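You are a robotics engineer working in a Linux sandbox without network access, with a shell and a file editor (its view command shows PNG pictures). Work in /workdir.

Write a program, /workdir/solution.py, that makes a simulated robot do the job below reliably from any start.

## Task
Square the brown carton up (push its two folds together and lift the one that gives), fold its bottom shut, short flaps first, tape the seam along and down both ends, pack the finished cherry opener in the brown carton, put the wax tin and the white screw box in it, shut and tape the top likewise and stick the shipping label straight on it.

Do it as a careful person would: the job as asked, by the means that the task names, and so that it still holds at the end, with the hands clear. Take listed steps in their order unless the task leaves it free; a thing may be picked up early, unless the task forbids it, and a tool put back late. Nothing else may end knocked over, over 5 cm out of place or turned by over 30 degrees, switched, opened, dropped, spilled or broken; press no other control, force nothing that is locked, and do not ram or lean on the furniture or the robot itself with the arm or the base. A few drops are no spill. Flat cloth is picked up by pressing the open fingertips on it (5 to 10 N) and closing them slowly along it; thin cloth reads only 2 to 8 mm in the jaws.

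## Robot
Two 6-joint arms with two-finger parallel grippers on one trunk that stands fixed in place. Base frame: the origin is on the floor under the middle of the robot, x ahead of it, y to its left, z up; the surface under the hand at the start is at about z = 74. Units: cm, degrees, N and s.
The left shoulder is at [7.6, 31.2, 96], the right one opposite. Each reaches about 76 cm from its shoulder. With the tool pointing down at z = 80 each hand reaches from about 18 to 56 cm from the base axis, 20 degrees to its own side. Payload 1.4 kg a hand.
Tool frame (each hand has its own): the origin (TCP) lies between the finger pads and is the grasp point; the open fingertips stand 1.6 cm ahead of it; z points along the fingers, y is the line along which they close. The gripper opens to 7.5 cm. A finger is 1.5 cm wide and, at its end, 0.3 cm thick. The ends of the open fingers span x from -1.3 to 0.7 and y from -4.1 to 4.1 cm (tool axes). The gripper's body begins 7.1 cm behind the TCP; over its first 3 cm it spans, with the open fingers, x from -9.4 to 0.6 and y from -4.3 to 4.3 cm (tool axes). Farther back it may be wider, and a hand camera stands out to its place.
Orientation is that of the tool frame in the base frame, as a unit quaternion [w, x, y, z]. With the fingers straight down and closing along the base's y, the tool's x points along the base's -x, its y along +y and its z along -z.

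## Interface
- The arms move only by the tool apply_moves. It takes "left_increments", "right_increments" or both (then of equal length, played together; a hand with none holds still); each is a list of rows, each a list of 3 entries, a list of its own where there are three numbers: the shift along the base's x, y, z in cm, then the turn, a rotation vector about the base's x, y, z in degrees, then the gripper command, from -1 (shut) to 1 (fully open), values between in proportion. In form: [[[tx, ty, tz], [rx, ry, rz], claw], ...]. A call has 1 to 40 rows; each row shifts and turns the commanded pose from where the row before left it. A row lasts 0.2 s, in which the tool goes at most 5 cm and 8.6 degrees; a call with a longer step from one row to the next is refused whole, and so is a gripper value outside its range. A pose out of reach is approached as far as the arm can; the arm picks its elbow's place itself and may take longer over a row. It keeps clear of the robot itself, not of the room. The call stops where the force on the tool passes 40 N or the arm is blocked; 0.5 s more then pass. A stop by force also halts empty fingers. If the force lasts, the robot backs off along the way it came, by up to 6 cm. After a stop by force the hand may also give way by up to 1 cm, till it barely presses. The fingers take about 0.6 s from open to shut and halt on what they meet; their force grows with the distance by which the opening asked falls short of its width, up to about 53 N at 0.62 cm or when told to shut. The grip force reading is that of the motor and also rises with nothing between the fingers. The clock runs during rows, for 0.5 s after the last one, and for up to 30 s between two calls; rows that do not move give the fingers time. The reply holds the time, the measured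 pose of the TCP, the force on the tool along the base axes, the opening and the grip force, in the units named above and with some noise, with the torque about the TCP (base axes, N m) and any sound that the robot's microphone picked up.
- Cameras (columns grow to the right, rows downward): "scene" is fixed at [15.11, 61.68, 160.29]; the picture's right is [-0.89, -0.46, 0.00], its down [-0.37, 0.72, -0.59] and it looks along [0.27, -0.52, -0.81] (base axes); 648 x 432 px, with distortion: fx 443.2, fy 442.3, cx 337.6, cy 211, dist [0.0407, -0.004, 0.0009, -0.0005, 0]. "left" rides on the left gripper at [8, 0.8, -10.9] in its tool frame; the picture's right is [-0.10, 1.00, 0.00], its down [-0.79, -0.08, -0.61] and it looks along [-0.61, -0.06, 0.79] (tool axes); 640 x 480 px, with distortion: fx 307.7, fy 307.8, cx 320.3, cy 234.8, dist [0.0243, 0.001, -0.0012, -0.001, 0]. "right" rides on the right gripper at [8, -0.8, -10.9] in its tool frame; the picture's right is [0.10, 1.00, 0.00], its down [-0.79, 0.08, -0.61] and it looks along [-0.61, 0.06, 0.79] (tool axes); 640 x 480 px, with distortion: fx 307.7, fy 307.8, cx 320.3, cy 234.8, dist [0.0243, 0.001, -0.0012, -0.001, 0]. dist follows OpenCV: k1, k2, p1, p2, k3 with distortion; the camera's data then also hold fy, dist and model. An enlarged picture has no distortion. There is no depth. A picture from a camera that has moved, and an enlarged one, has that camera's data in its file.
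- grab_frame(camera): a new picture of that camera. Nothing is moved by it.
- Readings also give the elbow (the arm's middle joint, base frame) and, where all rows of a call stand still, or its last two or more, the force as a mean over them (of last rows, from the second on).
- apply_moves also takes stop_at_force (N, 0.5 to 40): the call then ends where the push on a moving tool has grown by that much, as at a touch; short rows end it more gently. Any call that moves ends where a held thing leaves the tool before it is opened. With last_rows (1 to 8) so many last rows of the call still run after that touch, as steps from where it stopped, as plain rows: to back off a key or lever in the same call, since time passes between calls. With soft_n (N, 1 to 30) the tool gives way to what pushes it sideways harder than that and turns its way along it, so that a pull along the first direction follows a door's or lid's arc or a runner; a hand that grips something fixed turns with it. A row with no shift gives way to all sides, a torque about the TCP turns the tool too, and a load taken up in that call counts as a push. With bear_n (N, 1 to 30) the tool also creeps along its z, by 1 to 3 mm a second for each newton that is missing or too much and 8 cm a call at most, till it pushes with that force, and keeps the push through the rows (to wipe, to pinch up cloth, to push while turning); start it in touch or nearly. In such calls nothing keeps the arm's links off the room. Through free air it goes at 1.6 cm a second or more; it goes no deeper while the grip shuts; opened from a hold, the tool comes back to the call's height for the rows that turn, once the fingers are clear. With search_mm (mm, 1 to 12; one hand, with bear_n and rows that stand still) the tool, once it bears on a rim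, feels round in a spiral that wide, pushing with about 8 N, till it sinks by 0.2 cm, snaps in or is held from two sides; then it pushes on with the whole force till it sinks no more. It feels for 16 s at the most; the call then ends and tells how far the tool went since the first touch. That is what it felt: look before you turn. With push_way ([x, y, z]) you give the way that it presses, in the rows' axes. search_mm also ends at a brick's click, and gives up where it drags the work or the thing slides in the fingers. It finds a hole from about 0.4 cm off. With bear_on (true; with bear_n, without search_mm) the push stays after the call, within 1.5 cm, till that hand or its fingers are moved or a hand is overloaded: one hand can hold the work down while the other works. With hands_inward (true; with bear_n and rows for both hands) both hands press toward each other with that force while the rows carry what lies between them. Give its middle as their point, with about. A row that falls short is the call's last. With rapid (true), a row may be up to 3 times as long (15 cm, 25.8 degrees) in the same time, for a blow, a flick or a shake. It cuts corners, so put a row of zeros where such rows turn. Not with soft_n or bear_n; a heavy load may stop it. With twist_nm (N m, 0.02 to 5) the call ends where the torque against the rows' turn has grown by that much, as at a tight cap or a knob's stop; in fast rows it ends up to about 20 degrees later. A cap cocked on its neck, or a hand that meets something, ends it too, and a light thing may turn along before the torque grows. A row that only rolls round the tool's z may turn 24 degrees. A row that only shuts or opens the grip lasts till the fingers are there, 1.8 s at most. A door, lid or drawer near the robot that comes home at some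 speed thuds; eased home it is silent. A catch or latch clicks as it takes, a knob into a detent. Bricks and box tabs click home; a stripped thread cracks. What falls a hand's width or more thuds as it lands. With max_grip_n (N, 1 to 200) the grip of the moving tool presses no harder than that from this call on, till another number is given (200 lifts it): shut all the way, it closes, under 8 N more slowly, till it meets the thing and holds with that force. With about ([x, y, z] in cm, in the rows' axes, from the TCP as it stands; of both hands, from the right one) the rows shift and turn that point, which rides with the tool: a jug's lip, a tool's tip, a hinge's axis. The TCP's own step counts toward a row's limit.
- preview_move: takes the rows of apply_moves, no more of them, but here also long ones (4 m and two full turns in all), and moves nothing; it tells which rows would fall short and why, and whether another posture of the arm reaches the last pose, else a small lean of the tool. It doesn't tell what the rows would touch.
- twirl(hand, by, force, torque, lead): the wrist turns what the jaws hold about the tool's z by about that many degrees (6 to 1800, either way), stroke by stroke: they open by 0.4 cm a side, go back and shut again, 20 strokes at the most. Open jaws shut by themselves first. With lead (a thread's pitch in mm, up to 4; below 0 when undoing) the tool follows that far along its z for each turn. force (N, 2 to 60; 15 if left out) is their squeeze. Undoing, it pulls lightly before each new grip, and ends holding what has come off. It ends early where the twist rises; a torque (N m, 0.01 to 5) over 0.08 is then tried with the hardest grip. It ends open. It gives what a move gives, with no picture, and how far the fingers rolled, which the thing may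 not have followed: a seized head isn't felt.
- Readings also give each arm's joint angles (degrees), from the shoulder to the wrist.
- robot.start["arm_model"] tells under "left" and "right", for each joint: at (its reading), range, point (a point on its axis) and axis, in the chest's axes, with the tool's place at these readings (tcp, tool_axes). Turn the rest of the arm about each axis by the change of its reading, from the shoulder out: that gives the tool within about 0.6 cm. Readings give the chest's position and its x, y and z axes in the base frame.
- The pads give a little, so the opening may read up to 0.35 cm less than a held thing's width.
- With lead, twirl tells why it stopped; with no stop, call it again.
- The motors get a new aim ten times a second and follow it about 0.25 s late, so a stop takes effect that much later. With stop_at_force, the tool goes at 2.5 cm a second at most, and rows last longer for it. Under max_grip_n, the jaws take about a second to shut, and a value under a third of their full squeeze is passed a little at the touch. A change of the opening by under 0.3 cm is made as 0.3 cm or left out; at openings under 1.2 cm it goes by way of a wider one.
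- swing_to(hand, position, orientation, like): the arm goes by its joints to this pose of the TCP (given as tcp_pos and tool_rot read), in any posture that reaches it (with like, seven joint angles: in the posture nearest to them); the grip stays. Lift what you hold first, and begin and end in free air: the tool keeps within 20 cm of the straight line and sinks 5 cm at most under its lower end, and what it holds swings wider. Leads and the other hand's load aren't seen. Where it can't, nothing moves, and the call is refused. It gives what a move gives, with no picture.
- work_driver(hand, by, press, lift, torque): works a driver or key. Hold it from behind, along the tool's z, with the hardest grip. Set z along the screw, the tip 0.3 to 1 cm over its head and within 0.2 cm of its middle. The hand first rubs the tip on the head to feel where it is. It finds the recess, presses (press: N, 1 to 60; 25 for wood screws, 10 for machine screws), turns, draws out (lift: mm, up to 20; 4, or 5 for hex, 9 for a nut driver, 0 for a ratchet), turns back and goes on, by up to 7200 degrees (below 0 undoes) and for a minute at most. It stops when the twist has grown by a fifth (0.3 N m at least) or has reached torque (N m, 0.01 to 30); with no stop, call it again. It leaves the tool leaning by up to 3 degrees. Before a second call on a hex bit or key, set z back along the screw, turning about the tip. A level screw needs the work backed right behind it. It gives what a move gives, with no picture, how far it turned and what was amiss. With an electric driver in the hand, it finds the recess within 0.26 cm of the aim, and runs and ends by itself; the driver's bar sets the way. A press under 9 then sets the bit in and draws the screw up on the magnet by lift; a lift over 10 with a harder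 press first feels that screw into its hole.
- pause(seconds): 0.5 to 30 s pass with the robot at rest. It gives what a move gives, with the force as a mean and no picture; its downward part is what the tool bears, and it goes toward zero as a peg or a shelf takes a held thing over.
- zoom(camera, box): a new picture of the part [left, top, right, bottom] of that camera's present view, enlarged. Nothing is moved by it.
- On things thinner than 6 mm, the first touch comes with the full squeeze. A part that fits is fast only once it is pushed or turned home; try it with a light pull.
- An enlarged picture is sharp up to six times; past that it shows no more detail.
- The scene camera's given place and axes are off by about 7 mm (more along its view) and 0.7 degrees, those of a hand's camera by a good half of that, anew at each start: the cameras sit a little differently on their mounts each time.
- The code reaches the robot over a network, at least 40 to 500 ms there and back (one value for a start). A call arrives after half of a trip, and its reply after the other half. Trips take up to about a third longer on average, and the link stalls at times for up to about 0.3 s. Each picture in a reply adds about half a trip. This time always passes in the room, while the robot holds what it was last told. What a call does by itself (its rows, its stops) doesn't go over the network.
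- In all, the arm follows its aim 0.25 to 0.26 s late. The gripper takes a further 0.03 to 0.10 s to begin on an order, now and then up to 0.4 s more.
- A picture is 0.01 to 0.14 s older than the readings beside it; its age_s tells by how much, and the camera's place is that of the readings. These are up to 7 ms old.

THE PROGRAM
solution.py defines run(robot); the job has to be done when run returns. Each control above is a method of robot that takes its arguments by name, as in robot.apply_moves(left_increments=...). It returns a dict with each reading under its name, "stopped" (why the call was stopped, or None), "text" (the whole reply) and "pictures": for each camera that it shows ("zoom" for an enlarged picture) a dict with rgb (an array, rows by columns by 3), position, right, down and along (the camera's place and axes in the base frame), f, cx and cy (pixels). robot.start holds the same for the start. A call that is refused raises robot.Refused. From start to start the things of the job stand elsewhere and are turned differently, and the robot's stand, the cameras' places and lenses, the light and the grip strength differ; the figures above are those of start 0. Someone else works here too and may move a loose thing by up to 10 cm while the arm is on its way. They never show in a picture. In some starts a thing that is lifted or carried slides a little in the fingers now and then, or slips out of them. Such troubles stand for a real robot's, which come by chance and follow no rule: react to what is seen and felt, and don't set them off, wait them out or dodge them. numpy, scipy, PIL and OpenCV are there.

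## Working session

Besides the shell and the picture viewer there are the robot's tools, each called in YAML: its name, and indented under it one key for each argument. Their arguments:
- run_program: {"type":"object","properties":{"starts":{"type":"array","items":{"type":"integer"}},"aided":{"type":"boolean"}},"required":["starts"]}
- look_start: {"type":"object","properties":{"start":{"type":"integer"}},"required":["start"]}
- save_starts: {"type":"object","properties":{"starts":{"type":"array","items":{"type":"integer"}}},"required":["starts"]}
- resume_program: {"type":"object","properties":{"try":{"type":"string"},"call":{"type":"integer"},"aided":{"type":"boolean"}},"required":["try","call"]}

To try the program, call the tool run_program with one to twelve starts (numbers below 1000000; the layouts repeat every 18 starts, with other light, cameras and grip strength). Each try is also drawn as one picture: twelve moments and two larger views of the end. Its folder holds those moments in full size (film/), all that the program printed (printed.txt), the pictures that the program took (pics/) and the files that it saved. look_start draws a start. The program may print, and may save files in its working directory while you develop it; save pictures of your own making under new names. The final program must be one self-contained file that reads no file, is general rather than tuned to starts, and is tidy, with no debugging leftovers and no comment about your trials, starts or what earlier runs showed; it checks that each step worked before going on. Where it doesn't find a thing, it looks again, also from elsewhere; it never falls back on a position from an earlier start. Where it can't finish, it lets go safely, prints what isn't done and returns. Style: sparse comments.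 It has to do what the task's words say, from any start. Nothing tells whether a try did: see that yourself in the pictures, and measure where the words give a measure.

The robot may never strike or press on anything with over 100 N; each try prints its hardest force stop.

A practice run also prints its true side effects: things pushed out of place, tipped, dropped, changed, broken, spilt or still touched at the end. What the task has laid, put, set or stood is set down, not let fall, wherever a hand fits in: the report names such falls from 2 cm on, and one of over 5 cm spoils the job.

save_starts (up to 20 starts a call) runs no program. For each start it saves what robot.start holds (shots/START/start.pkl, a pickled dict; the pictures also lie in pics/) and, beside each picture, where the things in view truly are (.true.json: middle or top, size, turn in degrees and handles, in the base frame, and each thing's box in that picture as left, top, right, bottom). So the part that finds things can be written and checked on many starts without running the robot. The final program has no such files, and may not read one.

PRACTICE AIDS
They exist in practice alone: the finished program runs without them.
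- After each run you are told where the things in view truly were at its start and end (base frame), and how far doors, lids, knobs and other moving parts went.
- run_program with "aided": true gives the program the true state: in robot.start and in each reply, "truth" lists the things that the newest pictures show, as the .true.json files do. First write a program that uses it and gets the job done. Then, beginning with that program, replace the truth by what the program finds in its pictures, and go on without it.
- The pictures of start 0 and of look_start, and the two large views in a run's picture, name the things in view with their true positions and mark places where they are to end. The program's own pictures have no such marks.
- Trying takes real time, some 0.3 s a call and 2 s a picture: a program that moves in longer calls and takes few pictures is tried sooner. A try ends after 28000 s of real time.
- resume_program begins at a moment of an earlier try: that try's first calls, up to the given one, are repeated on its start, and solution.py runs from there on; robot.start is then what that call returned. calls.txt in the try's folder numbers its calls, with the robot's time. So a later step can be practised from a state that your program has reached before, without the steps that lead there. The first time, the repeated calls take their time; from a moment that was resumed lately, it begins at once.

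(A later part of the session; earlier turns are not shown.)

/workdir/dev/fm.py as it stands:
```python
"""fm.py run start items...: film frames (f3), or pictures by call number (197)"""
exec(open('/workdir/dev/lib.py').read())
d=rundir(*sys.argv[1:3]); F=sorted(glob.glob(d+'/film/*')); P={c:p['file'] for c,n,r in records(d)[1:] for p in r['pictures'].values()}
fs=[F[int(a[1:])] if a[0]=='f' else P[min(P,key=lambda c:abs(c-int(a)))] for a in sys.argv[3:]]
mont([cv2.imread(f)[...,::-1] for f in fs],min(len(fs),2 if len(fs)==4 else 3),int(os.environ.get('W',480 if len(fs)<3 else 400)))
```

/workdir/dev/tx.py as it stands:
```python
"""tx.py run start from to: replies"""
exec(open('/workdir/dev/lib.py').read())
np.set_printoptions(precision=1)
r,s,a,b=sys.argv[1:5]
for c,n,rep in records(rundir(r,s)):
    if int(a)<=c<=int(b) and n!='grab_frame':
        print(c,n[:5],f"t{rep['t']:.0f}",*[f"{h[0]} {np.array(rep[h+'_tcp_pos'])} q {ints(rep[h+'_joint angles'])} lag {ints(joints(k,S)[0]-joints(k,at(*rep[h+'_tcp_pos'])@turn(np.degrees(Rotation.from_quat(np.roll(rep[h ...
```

```bash
cd /workdir && dev/py dev/tx.py 83 1 409 429 l | cut -c1-150; dev/py dev/fm.py 83 1 408 f-1
```

```text
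409 apply t907 l [49.4 34.  76.8] q -11 48 0 87 44 91 81 lag 0 1 0 -1 0 0 F 0 0 1 o7.5 g0 |  
410 apply t908 l [49.3 34.1 76.3] q -11 48 0 87 43 90 81 lag 0 1 0 -1 -1 0 F 0 0 1 o7.5 g0 |  
411 apply t910 l [49.4 34.  76.2] q -11 48 0 87 43 90 81 lag 0 1 0 0 0 0 F 3 1 0 o6.48 g10 |  
412 apply t912 l [49.1 34.  79.5] q -11 45 0 85 49 90 81 lag 0 0 0 0 0 0 F 0 0 -2 o6.48 g10 |  
413 apply t914 l [43.1 33.8 80.2] q -12 33 0 104 42 91 80 lag 1 0 0 -1 0 1 F -3 -2 0 o6.48 g10 |  
414 apply t915 l [43.3 34.1 80.2] q -13 33 0 105 41 90 79 lag 0 0 0 0 0 0 F 2 0 -1 o6.48 g10 |  
415 apply t918 l [43.5 34.1 76.5] q -13 38 0 107 34 90 79 lag 0 1 0 -1 0 0 F 0 0 0 o5.55 g12 | stopped in row 8 (left hand): the held thing left the t
416 apply t919 l [43.5 34.3 76.6] q -13 38 0 107 33 90 79 lag 0 0 0 0 0 0 F 3 -1 0 o5.55 g12 |  
417 apply t921 l [43.  33.2 79.9] q -12 31 0 108 38 90 80 lag 0 -1 0 0 0 0 F 1 0 -2 o5.55 g12 |  
418 swing t922 l [43.2 33.4 80. ] q -12 32 0 107 38 90 80 lag 0 0 0 0 0 0 F -5 -1 -1 o5.55 g12 |  
419 swing t923 l [43.2 33.4 80. ] q -12 32 0 107 38 90 80 lag 0 0 0 0 0 0 F 1 0 0 o5.55 g12 |  
420 apply t925 l [43.2 33.4 80. ] q -12 32 0 107 38 90 80 lag 0 0 0 0 0 0 F -1 -1 0 o5.55 g12 |  
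422 apply t931 l [ 35.1  11.2 104.5] q 37 10 0 79 78 85 -61 lag 0 0 0 0 0 0 F -1 2 -2 o5.55 g12 |  
423 apply t932 l [ 34.8  11.  104.8] q 37 10 0 78 79 85 -62 lag 0 -1 0 0 0 0 F 0 -1 0 o5.55 g12 |  
424 apply t934 l [ 34.8  10.8 101.3] q 38 11 0 85 73 86 -62 lag 0 0 0 -1 0 0 F 1 0 0 o5.55 g12 |  
425 apply t935 l [ 34.8  10.8 101. ] q 38 11 0 86 73 86 -61 lag 0 0 0 0 0 0 F -1 1 0 o5.55 g12 |  
426 apply t938 l [34.9 10.7 95.1] q 39 15 0 94 64 88 -61 lag 0 1 0 0 0 0 F 0 0 1 o5.55 g11 |  
427 apply t938 l [35.  10.7 94.8] q 39 15 0 94 64 88 -61 lag 0 1 0 0 0 0 F -1 -1 0 o5.55 g11 |  
428 apply t943 l [35.5 10.6 81.9] q 41 30 0 106 43 93 -59 lag 0 2 1 -3 -3 0 F -2 0 8 o5.55 g12 |  
429 apply t947 l [ 35.   10.9 104.2] q 37 11 0 78 78 85 -62 lag 0 -1 0 0 0 0 F 3 -4 2 o5.55 g11 |  
```

View /workdir/dev/m.png

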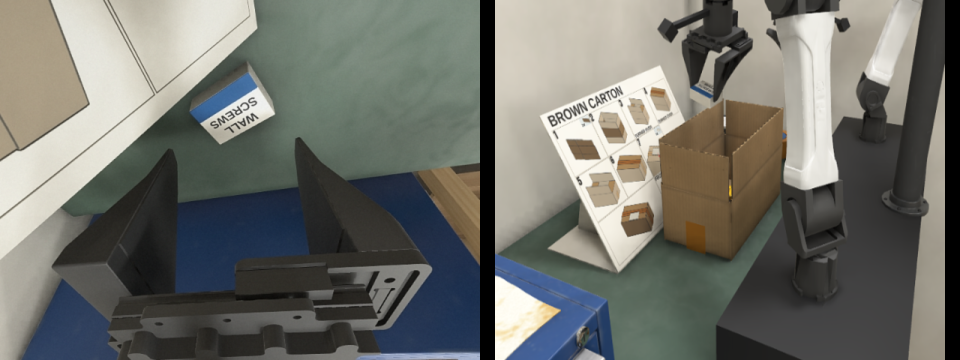

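```bash
cd /workdir && cat src/10_geo.py src/20_arms.py
```

```text
"""Squares, packs, tapes and labels a carton. Units: cm, degrees, N. Poses are 4x4 matrices or stacks of them."""
import re
from collections import namedtuple
from contextlib import suppress

import cv2
import numpy as np
from numpy.linalg import inv, norm
from scipy.spatial.transform import Rotation


class Trouble(Exception):
    """A step went wrong."""


class Slipped(Trouble):
    """A held thing left the fingers."""


# ---------------------------------------------------------------- geometry

EX, EY, EZ = np.eye(3)
HERE = np.eye(4)


def vec(*parts):
    return np.stack(np.broadcast_arrays(*parts), -1).astype(float)


def unit(v):
    return v / (norm(v, axis=-1, keepdims=True) + 1e-12)


def ramp(x, low, high):
    return np.clip((x - low) / (high - low), 0, 1)


def sincos(angle):
    return np.sin(np.radians(angle)), np.cos(np.radians(angle))


def grid(*ranges):
    return [a.ravel().astype(float) for a in np.meshgrid(*ranges, indexing="ij")]


def at(x=0, y=0, z=0):
    p = vec(x, y, z)
    T = np.zeros(p.shape[:-1] + (4, 4)) + HERE
    T[..., :3, 3] = p
    return T


def turn_in_plane(i, j, angle):
    s, c = sincos(angle)
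    T = np.zeros(np.shape(angle) + (4, 4)) + HERE
    T[..., i, i], T[..., j, j], T[..., j, i], T[..., i, j] = c, c, s, -s
    return T


def rx(angle):
    return turn_in_plane(1, 2, angle)


def ry(angle):
    return turn_in_plane(2, 0, angle)


def rz(angle):
    return turn_in_plane(0, 1, angle)


def turn(rotvec):
    T = np.zeros(np.shape(rotvec)[:-1] + (4, 4)) + HERE
    T[..., :3, :3] = Rotation.from_rotvec(np.radians(rotvec)).as_matrix()
    return T


def rotvec(T):
    return np.degrees(Rotation.from_matrix(T[..., :3, :3]).as_rotvec())


def pos(T):
    return T[..., :3, 3]


def yaw(T):
    return np.degrees(np.arctan2(-T[..., 0, 1], T[..., 1, 1]))


def along(T, vectors):
    return vectors @ np.swapaxes(T[..., :3, :3], -1, -2)


def apply(T, points):
    return along(T, points) + (pos(T) if np.ndim(points) == 1 else pos(T)[..., None, :])


def between(A, B, shares):
    T = turn(np.outer(shares, rotvec(B @ inv(A)))) @ A
    T[:, :3, 3] = pos(A) + np.outer(shares, pos(B) - pos(A))
    return T


Solid = namedtuple("Solid", "frame corners edges")


def prism(outline, low, high, frame=HERE):
    n = len(outline)
    rims = [(k + i, k + (i + 1) % n) for k in (0, n) for i in range(n)]
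    corners = np.array([[*p, z] for z in (low, high) for p in outline], float)
    return Solid(frame, corners, np.array(rims + [(i, i + n) for i in range(n)]))


def block(xs, ys, zs, frame=HERE):
    return prism([(xs[0], ys[0]), (xs[1], ys[0]), (xs[1], ys[1]), (xs[0], ys[1])], *zs, frame)


def drum(x, y, radius, low, high, sides=20):
    return prism(vec(*sincos(np.arange(sides) * 360 / sides)) * radius + (x, y), low, high)


def placed(T, solids):
    return [Solid(T @ s.frame, s.corners, s.edges) for s in solids]


def corners(solids):
    return np.vstack([apply(s.frame, s.corners) for s in solids])


def distance(points, solid):
    """Signed distance to the solid's bounding box."""
    low, high = solid.corners.min(0), solid.corners.max(0)
    d = np.abs((points - pos(solid.frame)) @ solid.frame[:3, :3] - (low + high) / 2) - (high - low) / 2
    deepest = np.maximum(np.maximum(d[..., 0], d[..., 1]), d[..., 2])
    return np.sqrt(np.maximum(d, 0) ** 2 @ np.ones(3)) + np.minimum(deepest, 0)


# ---------------------------------------------------------------- arms

JOINT_LOW = vec(-148, -88, 18, -88, -88, -118)
JOINT_HIGH = vec(148, 118, 175, 88, 88, 118)
JOINT_AXES = (2, 1, 1, 1, 2, 0)
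JOINT_GIVE = np.degrees(1 / vec(80, 80, 80, 10, 10, 10))  # degrees per N m
UNREAD_GIVE = vec(0.1, 0.1, 0.1, 0.1, 0.1, 0.1)  # flex behind the motors, as a share of their own
MOST_SAG = 4.6  # a hand that ends a call farther from its command counts as blocked, unless it pushes hard
OPEN = 7.5
DOWN = ry(180)
TIP = vec(-0.3, 0, 1.6)
BY_TIP = at(*-TIP)

# Balls (x, y, z, radius) that cover the links, by the link's number.
LINK_BALLS = {
    1: np.array([(0, 0, 0, 5), (0, 0, 7, 4.5), (0, 0, 13, 4.5), (0, 0, 20, 4.5), (0, 0, 26.4, 5)]),
    2: np.array([(4, 0, 5, 4.5), (10, 0, 6, 4), (15, 0, 6, 4), (20, 0, 6, 4)]),
    3: np.array([(0, 0, 0, 4.8), (4, 0, 3, 4.3), (7.4, 0, 6, 4.5)]),
    6: np.array([(-4.4, 0, -16.6, 4.5), (-4.4, 0, -12, 3.6), (-2, 2.3, -8.3, 2.8), (-2, -2.3, -8.3, 2.8),
                 (-6.8, 2.3, -8.3, 2.8), (-6.8, -2.3, -8.3, 2.8), (8.3, 0, -12, 2.2), (4, 0, -12.5, 1)]),
}
FINGER_BALLS = np.array([(0.3, 0.1, 1.2, 0.4), (-0.9, 0.1, 1.2, 0.4), (0, 0.2, -0.6, 0.7), (-1.6, 0.2, -0.8, 0.7),
                         (-0.5, 0.7, -2.6, 1.2), (-2.8, 0.7, -3, 1.2), (-1, 1.2, -5, 1.7), (-4.8, 1.2, -5.4, 1.7),
                         (-8, 1.4, -6.8, 1.7)])
UPPER_ARM, FOREARM_END, CAMERA_BALL, BARE_ARM = 5, 12, 18, 38

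Load = namedtuple("Load", "name pose weight centre balls")


def links(side, q):
    """The frames of the six links and of the tool."""
    q = np.moveaxis(q, -1, 0)
    frames = [at(6, 30 * side, 96) @ rz(q[0])]
    for step in (at(2) @ ry(q[1]), at(z=26.4) @ ry(q[2] - 90), at(24.5, 0, 6) @ ry(q[3]),
                 at(7.4) @ rz(q[4]), rx(q[5]), ry(90) @ at(4.4, 0, 16.63)):
        frames.append(frames[-1] @ step)
    return frames


def joints(side, T):
    """Joint angles for a tool pose, and how much farther the arm could stretch."""
    wrist = apply(T, vec(-4.4, 0, -16.63)) - vec(6, 30 * side, 96)
    swing = np.arctan2(wrist[..., 1], wrist[..., 0])
    M = rz(-np.degrees(swing)) @ T @ ry(-90)
    pitch = np.arctan2(-M[..., 2, 0], M[..., 0, 0])
    out = norm(wrist[..., :2], axis=-1) - 2 - 7.4 * np.cos(pitch)
    up = wrist[..., 2] + 7.4 * np.sin(pitch)
    a, b, d = 26.4, np.hypot(24.5, 6), np.hypot(out, up)
    shoulder = np.arctan2(out, up) - np.arccos(np.clip((a * a + d * d - b * b) / (2 * a * d), -1, 1))
    elbow = np.pi - np.arccos(np.clip((a * a + b * b - d * d) / (2 * a * b), -1, 1)) + np.arctan2(6, 24.5)
    return np.degrees(vec(swing, shoulder, elbow, pitch - shoulder - elbow + np.pi / 2,
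                          np.arcsin(np.clip(M[..., 1, 0], -1, 1)), np.arctan2(-M[..., 1, 2], M[..., 1, 1]))), a + b - d


class Arm:
    """One arm. Poses and angles are the true ones: the readings corrected by the calibration."""

    def __init__(self, name, reply):
        self.name, self.side = name, 1 if name == "left" else -1
        self.offset, self.base = np.zeros(6), HERE
        self.trim, self.width, self.load, self.idle = np.zeros(6), OPEN, None, False
        self.sent = None
        self.read(reply)
        self.relax()

    def read(self, reply):
        w, *xyz = reply[self.name + "_tool_rot"]
        self.read_pose = at(*reply[self.name + "_tcp_pos"])
        self.read_pose[:3, :3] = Rotation.from_quat([*xyz, w]).as_matrix()
        self.opening = reply[self.name + "_opening"]
        if self.sent is None:
            self.sent = self.read_pose
        motors = joints(self.side, self.read_pose)[0]
        self.lag = joints(self.side, self.sent)[0] - motors
        self.raw = motors - UNREAD_GIVE * self.lag

    def relax(self):
        self.goal, self.push, self.point = self.pose, np.zeros(3), TIP

    @property
    def q(self):
        return self.raw + self.offset

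    @property
    def pose(self):
        return self.tool(self.q)

    def tool(self, q):
        return self.base @ links(self.side, q)[-1]

    def solve(self, T, push=0 * EZ, point=TIP):
        """Joint angles for a pose and their margin to the limits, below 0 if it is out of reach."""
        q, spare = joints(self.side, inv(self.base) @ T)
        motors = np.array([q - self.offset, self.motors(q, push, point)])
        return q, np.minimum(np.minimum(motors - JOINT_LOW, JOINT_HIGH - motors).min((0, -1)), 6 * spare)

    def levers(self, q, point):
        """Joint torques per newton at a point of the tool."""
        frames = links(self.side, q)
        p = apply(frames[-1], point)
        return np.stack([np.cross(F[..., :3, k], p - pos(F)) / 100 for F, k in zip(frames, JOINT_AXES)], -2)

    def carrying(self, q):
        if not self.load:
            return 0
        return self.levers(q, apply(self.load.pose, self.load.centre))[..., 2] * self.load.weight

    def motors(self, q, push, point):
        """The angles to ask for, so that the soft joints stand at q while the hand pushes."""
        torque = (self.levers(q, point) * push[..., None, :]).sum(-1) if push.any() else 0
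        return q - self.offset + (torque + self.carrying(q)) * JOINT_GIVE * (1 + UNREAD_GIVE)

    def sag(self, q):
        return norm(pos(self.tool(q + self.carrying(q) * JOINT_GIVE) - self.tool(q)), axis=-1) if self.load else 0

    def command(self, q, push):
        return links(self.side, np.clip(self.motors(q, push, self.point) + self.trim, JOINT_LOW + 0.5, JOINT_HIGH - 0.5))[-1]

    def eased(self, q):
        """The command to end a call on, with a light push let off as far as MOST_SAG needs."""
        commands = self.command(q + np.zeros((11, 1)), np.outer(np.linspace(1, 0, 11), self.push))
        far = norm(pos(commands - links(self.side, q - self.offset)[-1]), axis=1) > MOST_SAG
        return commands[far[:-1].sum() * (norm(self.push) < 12)]

    def felt(self):
        """The push that the joints' lag shows."""
        weight = 1 / vec(0.5, 0.8, 0.8, 0.08, 0.08, 0.08)
        torque = self.lag / JOINT_GIVE - self.carrying(self.q)
        return np.linalg.lstsq(self.levers(self.q, self.point) * weight[:, None], torque * weight, rcond=None)[0]

    def balls(self, q, width=None):
        width = self.width if width is None else width
        frames = links(self.side, q)
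        parts = list(LINK_BALLS.items())
        parts += [(6, (FINGER_BALLS + (0, width / 2, 0, 0)) * (1, s, 1, 1)) for s in (1, -1)]
        if self.load:
            parts.append((6, np.c_[apply(self.load.pose, self.load.balls[:, :3]), self.load.balls[:, 3]]))
        centres = np.concatenate([apply(frames[k], b[:, :3]) for k, b in parts], -2) + pos(self.base)
        return centres, np.concatenate([b[:, 3] for _, b in parts])

    def way(self, poses, push=(0, 0, 0), point=None):
        """A straight way through poses, pushing at a point of the tool."""
        poses = np.reshape(poses, (-1, 4, 4))
        push = np.reshape(push, (-1, 3))
        count = max(len(poses), len(push))
        return self, poses * np.ones((count, 1, 1)), push * np.ones((count, 1)), self.point if point is None else point


def ball_gap(a, radii_a, b, radii_b):
    squares = (a ** 2).sum(-1)[..., None] + (b ** 2).sum(-1)[..., None, :] - 2 * a @ np.swapaxes(b, -1, -2)
    return (np.sqrt(np.abs(squares)) - radii_a[:, None] - radii_b).min((-1, -2))


def merit_of(rating):
    return np.minimum(rating, 4 * rating - 1)


PLATFORM = block((-12, 16), (-40.5, 40.5), (81, 89))
MAST_RADIUS = 4


class Motion:
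    """Moves the arms round whatever self.room holds."""

    def __init__(self, robot):
        self.robot = robot
        self.arms = self.left, self.right = Arm("left", robot.start), Arm("right", robot.start)
        self.room = {}
        self.heard = ""
        self.random = np.random.RandomState(0)

    def other(self, arm):
        return self.right if arm is self.left else self.left

    def take(self, reply):
        """Read a reply; raise if the call ended early."""
        short = re.findall(r"(left|right) hand out of reach", reply["text"])
        self.heard += " " + str(reply.get("heard", ""))
        for arm in self.arms:
            if reply["stopped"] or arm.name in short:
                arm.sent = None
            arm.read(reply)
        if reply["stopped"] or short:
            for arm in self.arms:
                arm.relax()
            why = reply["stopped"] or "a pose was out of reach"
            raise (Slipped if "left the tool" in why else Trouble)(why)

    def pause(self, seconds):
        self.take(self.robot.pause(seconds=seconds))

    def anchor(self, arm):
        """Set the commanded pose anew, since a stop leaves it only roughly known."""
        aim = arm.command(arm.q, 0 * EZ)
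        with suppress(self.robot.Refused):
            reply = self.robot.swing_to(hand=arm.name, position=pos(aim).tolist(),
                                        orientation=np.roll(Rotation.from_matrix(aim[:3, :3]).as_quat(), 1).tolist())
            arm.sent = aim
            self.take(reply)

    def send(self, commands, lead=4.9, batch=40, **options):
        """Play each arm's commanded poses together, in rows no longer than the robot takes."""
        paths = {arm: np.concatenate([[arm.sent], poses]) for arm, poses in commands.items()}
        parts = np.max([np.maximum(norm(np.diff(pos(P), axis=0), axis=1) / 4.9, norm(rotvec(P[1:] @ inv(P[:-1])), axis=1) / 8.5)
                        for P in paths.values()], 0)
        parts = np.r_[parts[0] * max(4.9 / lead, 1), parts[1:]].astype(int) + 1
        paths = {arm: np.concatenate([P[:1]] + [between(A, B, np.arange(1, n + 1) / n) for A, B, n in zip(P, P[1:], parts)])
                 for arm, P in paths.items()}
        for first in range(0, parts.sum(), batch):
            rows = {}
            for arm, P in paths.items():
                P = P[first:first + batch + 1]
                steps = zip(np.diff(pos(P), axis=0).tolist(), rotvec(P[1:] @ inv(P[:-1])).tolist())
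                rows[arm.name + "_increments"] = [[*step, float(2 * arm.width / OPEN - 1)] for step in steps]
            reply = self.robot.apply_moves(**rows, **options)
            played = max(map(int, re.findall(r"hand out of reach.*?row (\d+)", reply["text"])), default=batch)
            for arm, P in paths.items():
                arm.sent = P[first:first + played + 1][-1]
            self.take(reply)

    def move(self, *ways, step=2.0, spin=6.0, **options):
        """Follow straight ways with one hand, or with both in step."""
        count = max(len(w[1]) for w in ways)
        stations = np.arange(count + 1)
        paths = [(arm, np.concatenate([[arm.goal], P])[np.minimum(stations, len(P))],
                  np.vstack([arm.push, F])[np.minimum(stations, len(P))], point) for arm, P, F, point in ways]
        parts = np.max([np.max([norm(np.diff(apply(P, point), axis=0), axis=1) / step, norm(np.diff(F, axis=0), axis=1) / (3 * step),
                                norm(rotvec(P[1:] @ inv(P[:-1])), axis=1) / spin], 0) for _, P, F, point in paths], 0).astype(int) + 1
        shares = [np.arange(1, n + 1) / n for n in parts]
        commands = {}
        for arm, P, F, point in paths:
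            q, margin = arm.solve(np.concatenate([between(A, B, s) for A, B, s in zip(P, P[1:], shares)]))
            if margin.min() < -6:
                raise Trouble(f"the {arm.name} hand cannot reach its way")
            arm.point = point
            commands[arm] = arm.command(q, np.vstack([a + np.outer(s, b - a) for a, b, s in zip(F, F[1:], shares)]))
        for arm, P, F, _ in paths:
            arm.goal, arm.push = P[-1], F[-1]
        if any(arm.push.any() for arm in commands):
            commands = {arm: np.array([*P, P[-1], arm.eased(arm.solve(arm.goal)[0])]) for arm, P in commands.items()}
        self.send(commands, 1.5 * step, **options)

    def shift(self, arm, by, **options):
        self.move(arm.way(at(*by) @ arm.goal), **options)

    def settle(self, *arms, within=0.25):
        """Trim away what friction leaves between the hands and their goals."""
        for _ in range(3):
            late = [arm for arm in arms if norm(apply(arm.pose, arm.point) - apply(arm.goal, arm.point)) > within]
            if not late:
                return
            for arm in late:
                if norm(arm.felt() - arm.push) > 11:
                    raise Trouble(f"the {arm.name} hand meets something")
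                arm.trim = arm.trim + 0.7 * np.clip(arm.solve(arm.goal)[0] - arm.q, -1.5, 1.5)
            self.move(*[arm.way(arm.goal, arm.push) for arm in late])

    def grip(self, arm, width, force=None):
        arm.width = width
        self.move(arm.way(arm.goal, arm.push), **({"max_grip_n": force} if force else {}))

    def clearance(self, arm, q, skip=(), width=None, touch=()):
        """The least gap between the arm at q and all else; its fingertips and load may touch the things named."""
        centres, radii = arm.balls(q, arm.opening if width is None and arm.load else width)
        gaps = [(norm(centres[..., :2], axis=-1) - radii - MAST_RADIUS).min(-1),
                (distance(centres, PLATFORM) - radii)[..., UPPER_ARM:].min(-1), distance(centres[..., CAMERA_BALL, :], PLATFORM) - 3.8,
                ball_gap(centres[..., FOREARM_END:, :], radii[FOREARM_END:], centres[..., :UPPER_ARM, :], radii[:UPPER_ARM])]
        other = self.other(arm)
        if "arms" not in skip:
            gaps.append(ball_gap(centres, radii, *other.balls(other.q, other.opening)))
        spared = np.where((radii < 1) | (np.arange(len(radii)) >= BARE_ARM), -99, radii)
        gaps += [(distance(centres, solid) - (spared if name in touch else radii)).min(-1)
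                 for name, solids in self.room.items() if name not in skip for solid in solids]
        return np.min(gaps, 0)

    def rate(self, arm, poses, room=2.5, push=0 * EZ, point=TIP, **how):
        """How comfortably the arm stands at each pose: 1 at best, below 0 where it cannot."""
        q, margin = arm.solve(poses, push, point)
        rating = np.asarray(np.minimum(margin / 12, np.minimum(MOST_SAG - arm.sag(q), 1)))
        near = rating > -0.5
        rating[near] = np.minimum(rating[near], self.clearance(arm, q[near], **how) / room)
        return rating

    def best(self, arm, ways, cost=0, **how):
        """The best of several ways, each a stack of poses: its rating and its number."""
        rating = self.rate(arm, ways, **how).reshape(len(ways), -1).min(1)
        k = np.argmax(merit_of(rating) - cost)
        return rating[k], k

    def choose(self, arm, ways, cost=0, **how):
        rating, k = self.best(arm, ways, cost, **how)
        if rating < -0.2:
            raise Trouble(f"the {arm.name} hand has no room to work")
        return k

    def route(self, arm, goal, skip=(), room=2.7):
        """Joint angles to pass on the way to a goal, found by growing a tree from each end."""
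        width = arm.opening if arm.load else max(arm.width, arm.opening)
        ends = np.array([arm.solve(arm.goal)[0], goal])
        tight = self.clearance(arm, ends, skip, width) - 0.3
        pace = vec(1, 1, 1, 0.7, 0.6, 0.5)

        def free(a, b):
            """For stacks of joint-space lines, the share of each that is free."""
            count = int(norm((b - a) * pace, axis=-1).max() / 3.5) + 2
            q = a[:, None] + (b - a)[:, None] * np.linspace(0, 1, count + 1)[1:, None]
            need = np.minimum((tight + 0.06 * norm((q[..., None, :] - ends) * pace, axis=-1)).min(-1), room)
            return np.cumprod(self.clearance(arm, q, skip, width) >= need, 1).mean(1)

        if free(ends[:1], ends[1:])[0] == 1:
            return ends
        trees = [[[ends[0]]], [[ends[1]]]]
        for attempt in range(30):
            grown, facing = trees[attempt % 2], trees[1 - attempt % 2]
            aims = ends[0] + np.outer(self.random.rand(30), ends[1] - ends[0])
            aims[:8] = grown[0][0]
            aims[:16] = arm.solve(at(*(7 * self.random.randn(16, 3) + 8 * EZ).T) @ arm.tool(aims[:16]))[0]
            aims[16:] += self.random.randn(14, 6) * (14 + attempt) / pace
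            aims, room = np.clip(aims, JOINT_LOW + vec(8, 8, 25, 8, 8, 8), JOINT_HIGH - 8), 0.95 * room

            def nearest(tree, targets):
                tips = np.array([path[-1] for path in tree])
                k = norm((tips - targets[:, None]) * pace, axis=2).argmin(1)
                return [tree[i] for i in k], tips[k]

            stems, tips = nearest(grown, aims)
            shares = free(tips, aims)
            tips = tips + (aims - tips) * shares[:, None]
            new = [stem + [tip] for stem, tip in zip(stems, tips)]
            grown += [path for path, share in zip(new, shares) if share > 0]
            rests, meets = nearest(facing, tips)
            paths = [np.array(a + b[::-1]) for a, b, share in zip(new, rests, free(tips, meets)) if share == 1]
            if paths:
                path = min(paths, key=lambda p: norm(np.diff(p, axis=0) * pace, axis=1).sum())
                return path[::-1] if attempt % 2 else path
        raise Trouble(f"the {arm.name} arm finds no free way")

    def travel(self, arm, pose, width=None, skip=()):
        """Go to a pose through free air."""
        goal, margin = arm.solve(pose)
        if margin < -3:
            raise Trouble(f"the {arm.name} hand cannot reach its goal")
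        other = self.other(arm)
        if ball_gap(*arm.balls(goal, width), *other.balls(other.q)) < 3 and other.idle:
            self.rest(other)
        arm.width, arm.idle = arm.width if width is None else width, False
        path = self.route(arm, goal, skip)
        q = np.vstack([np.linspace(a, b, 60) for a, b in zip(path, path[1:])])
        P = arm.tool(q)
        rows = np.maximum(norm(np.diff(pos(P), axis=0), axis=1) / 4.5, norm(rotvec(P[1:] @ inv(P[:-1])), axis=1) / 7.8)
        rows = np.r_[0, np.cumsum(np.maximum(rows, np.abs(np.diff(q, axis=0)).max(1) / 9))]
        marks = np.r_[np.linspace(0, max(rows[-1] - 0.4, 0), int(rows[-1]) + 2)[1:], rows[-1]]
        q = vec(*[np.interp(marks, rows, angles) for angles in q.T])
        arm.goal, arm.push, arm.point, arm.trim = pose, np.zeros(3), TIP, np.zeros(6)
        self.send({arm: arm.command(q, np.zeros(3))})

    def rest(self, arm):
        """Draw the arm up and aside."""
        self.travel(arm, arm.tool(vec(5 + 5 * arm.side, -25, 95, 55, 0, 0)))
```

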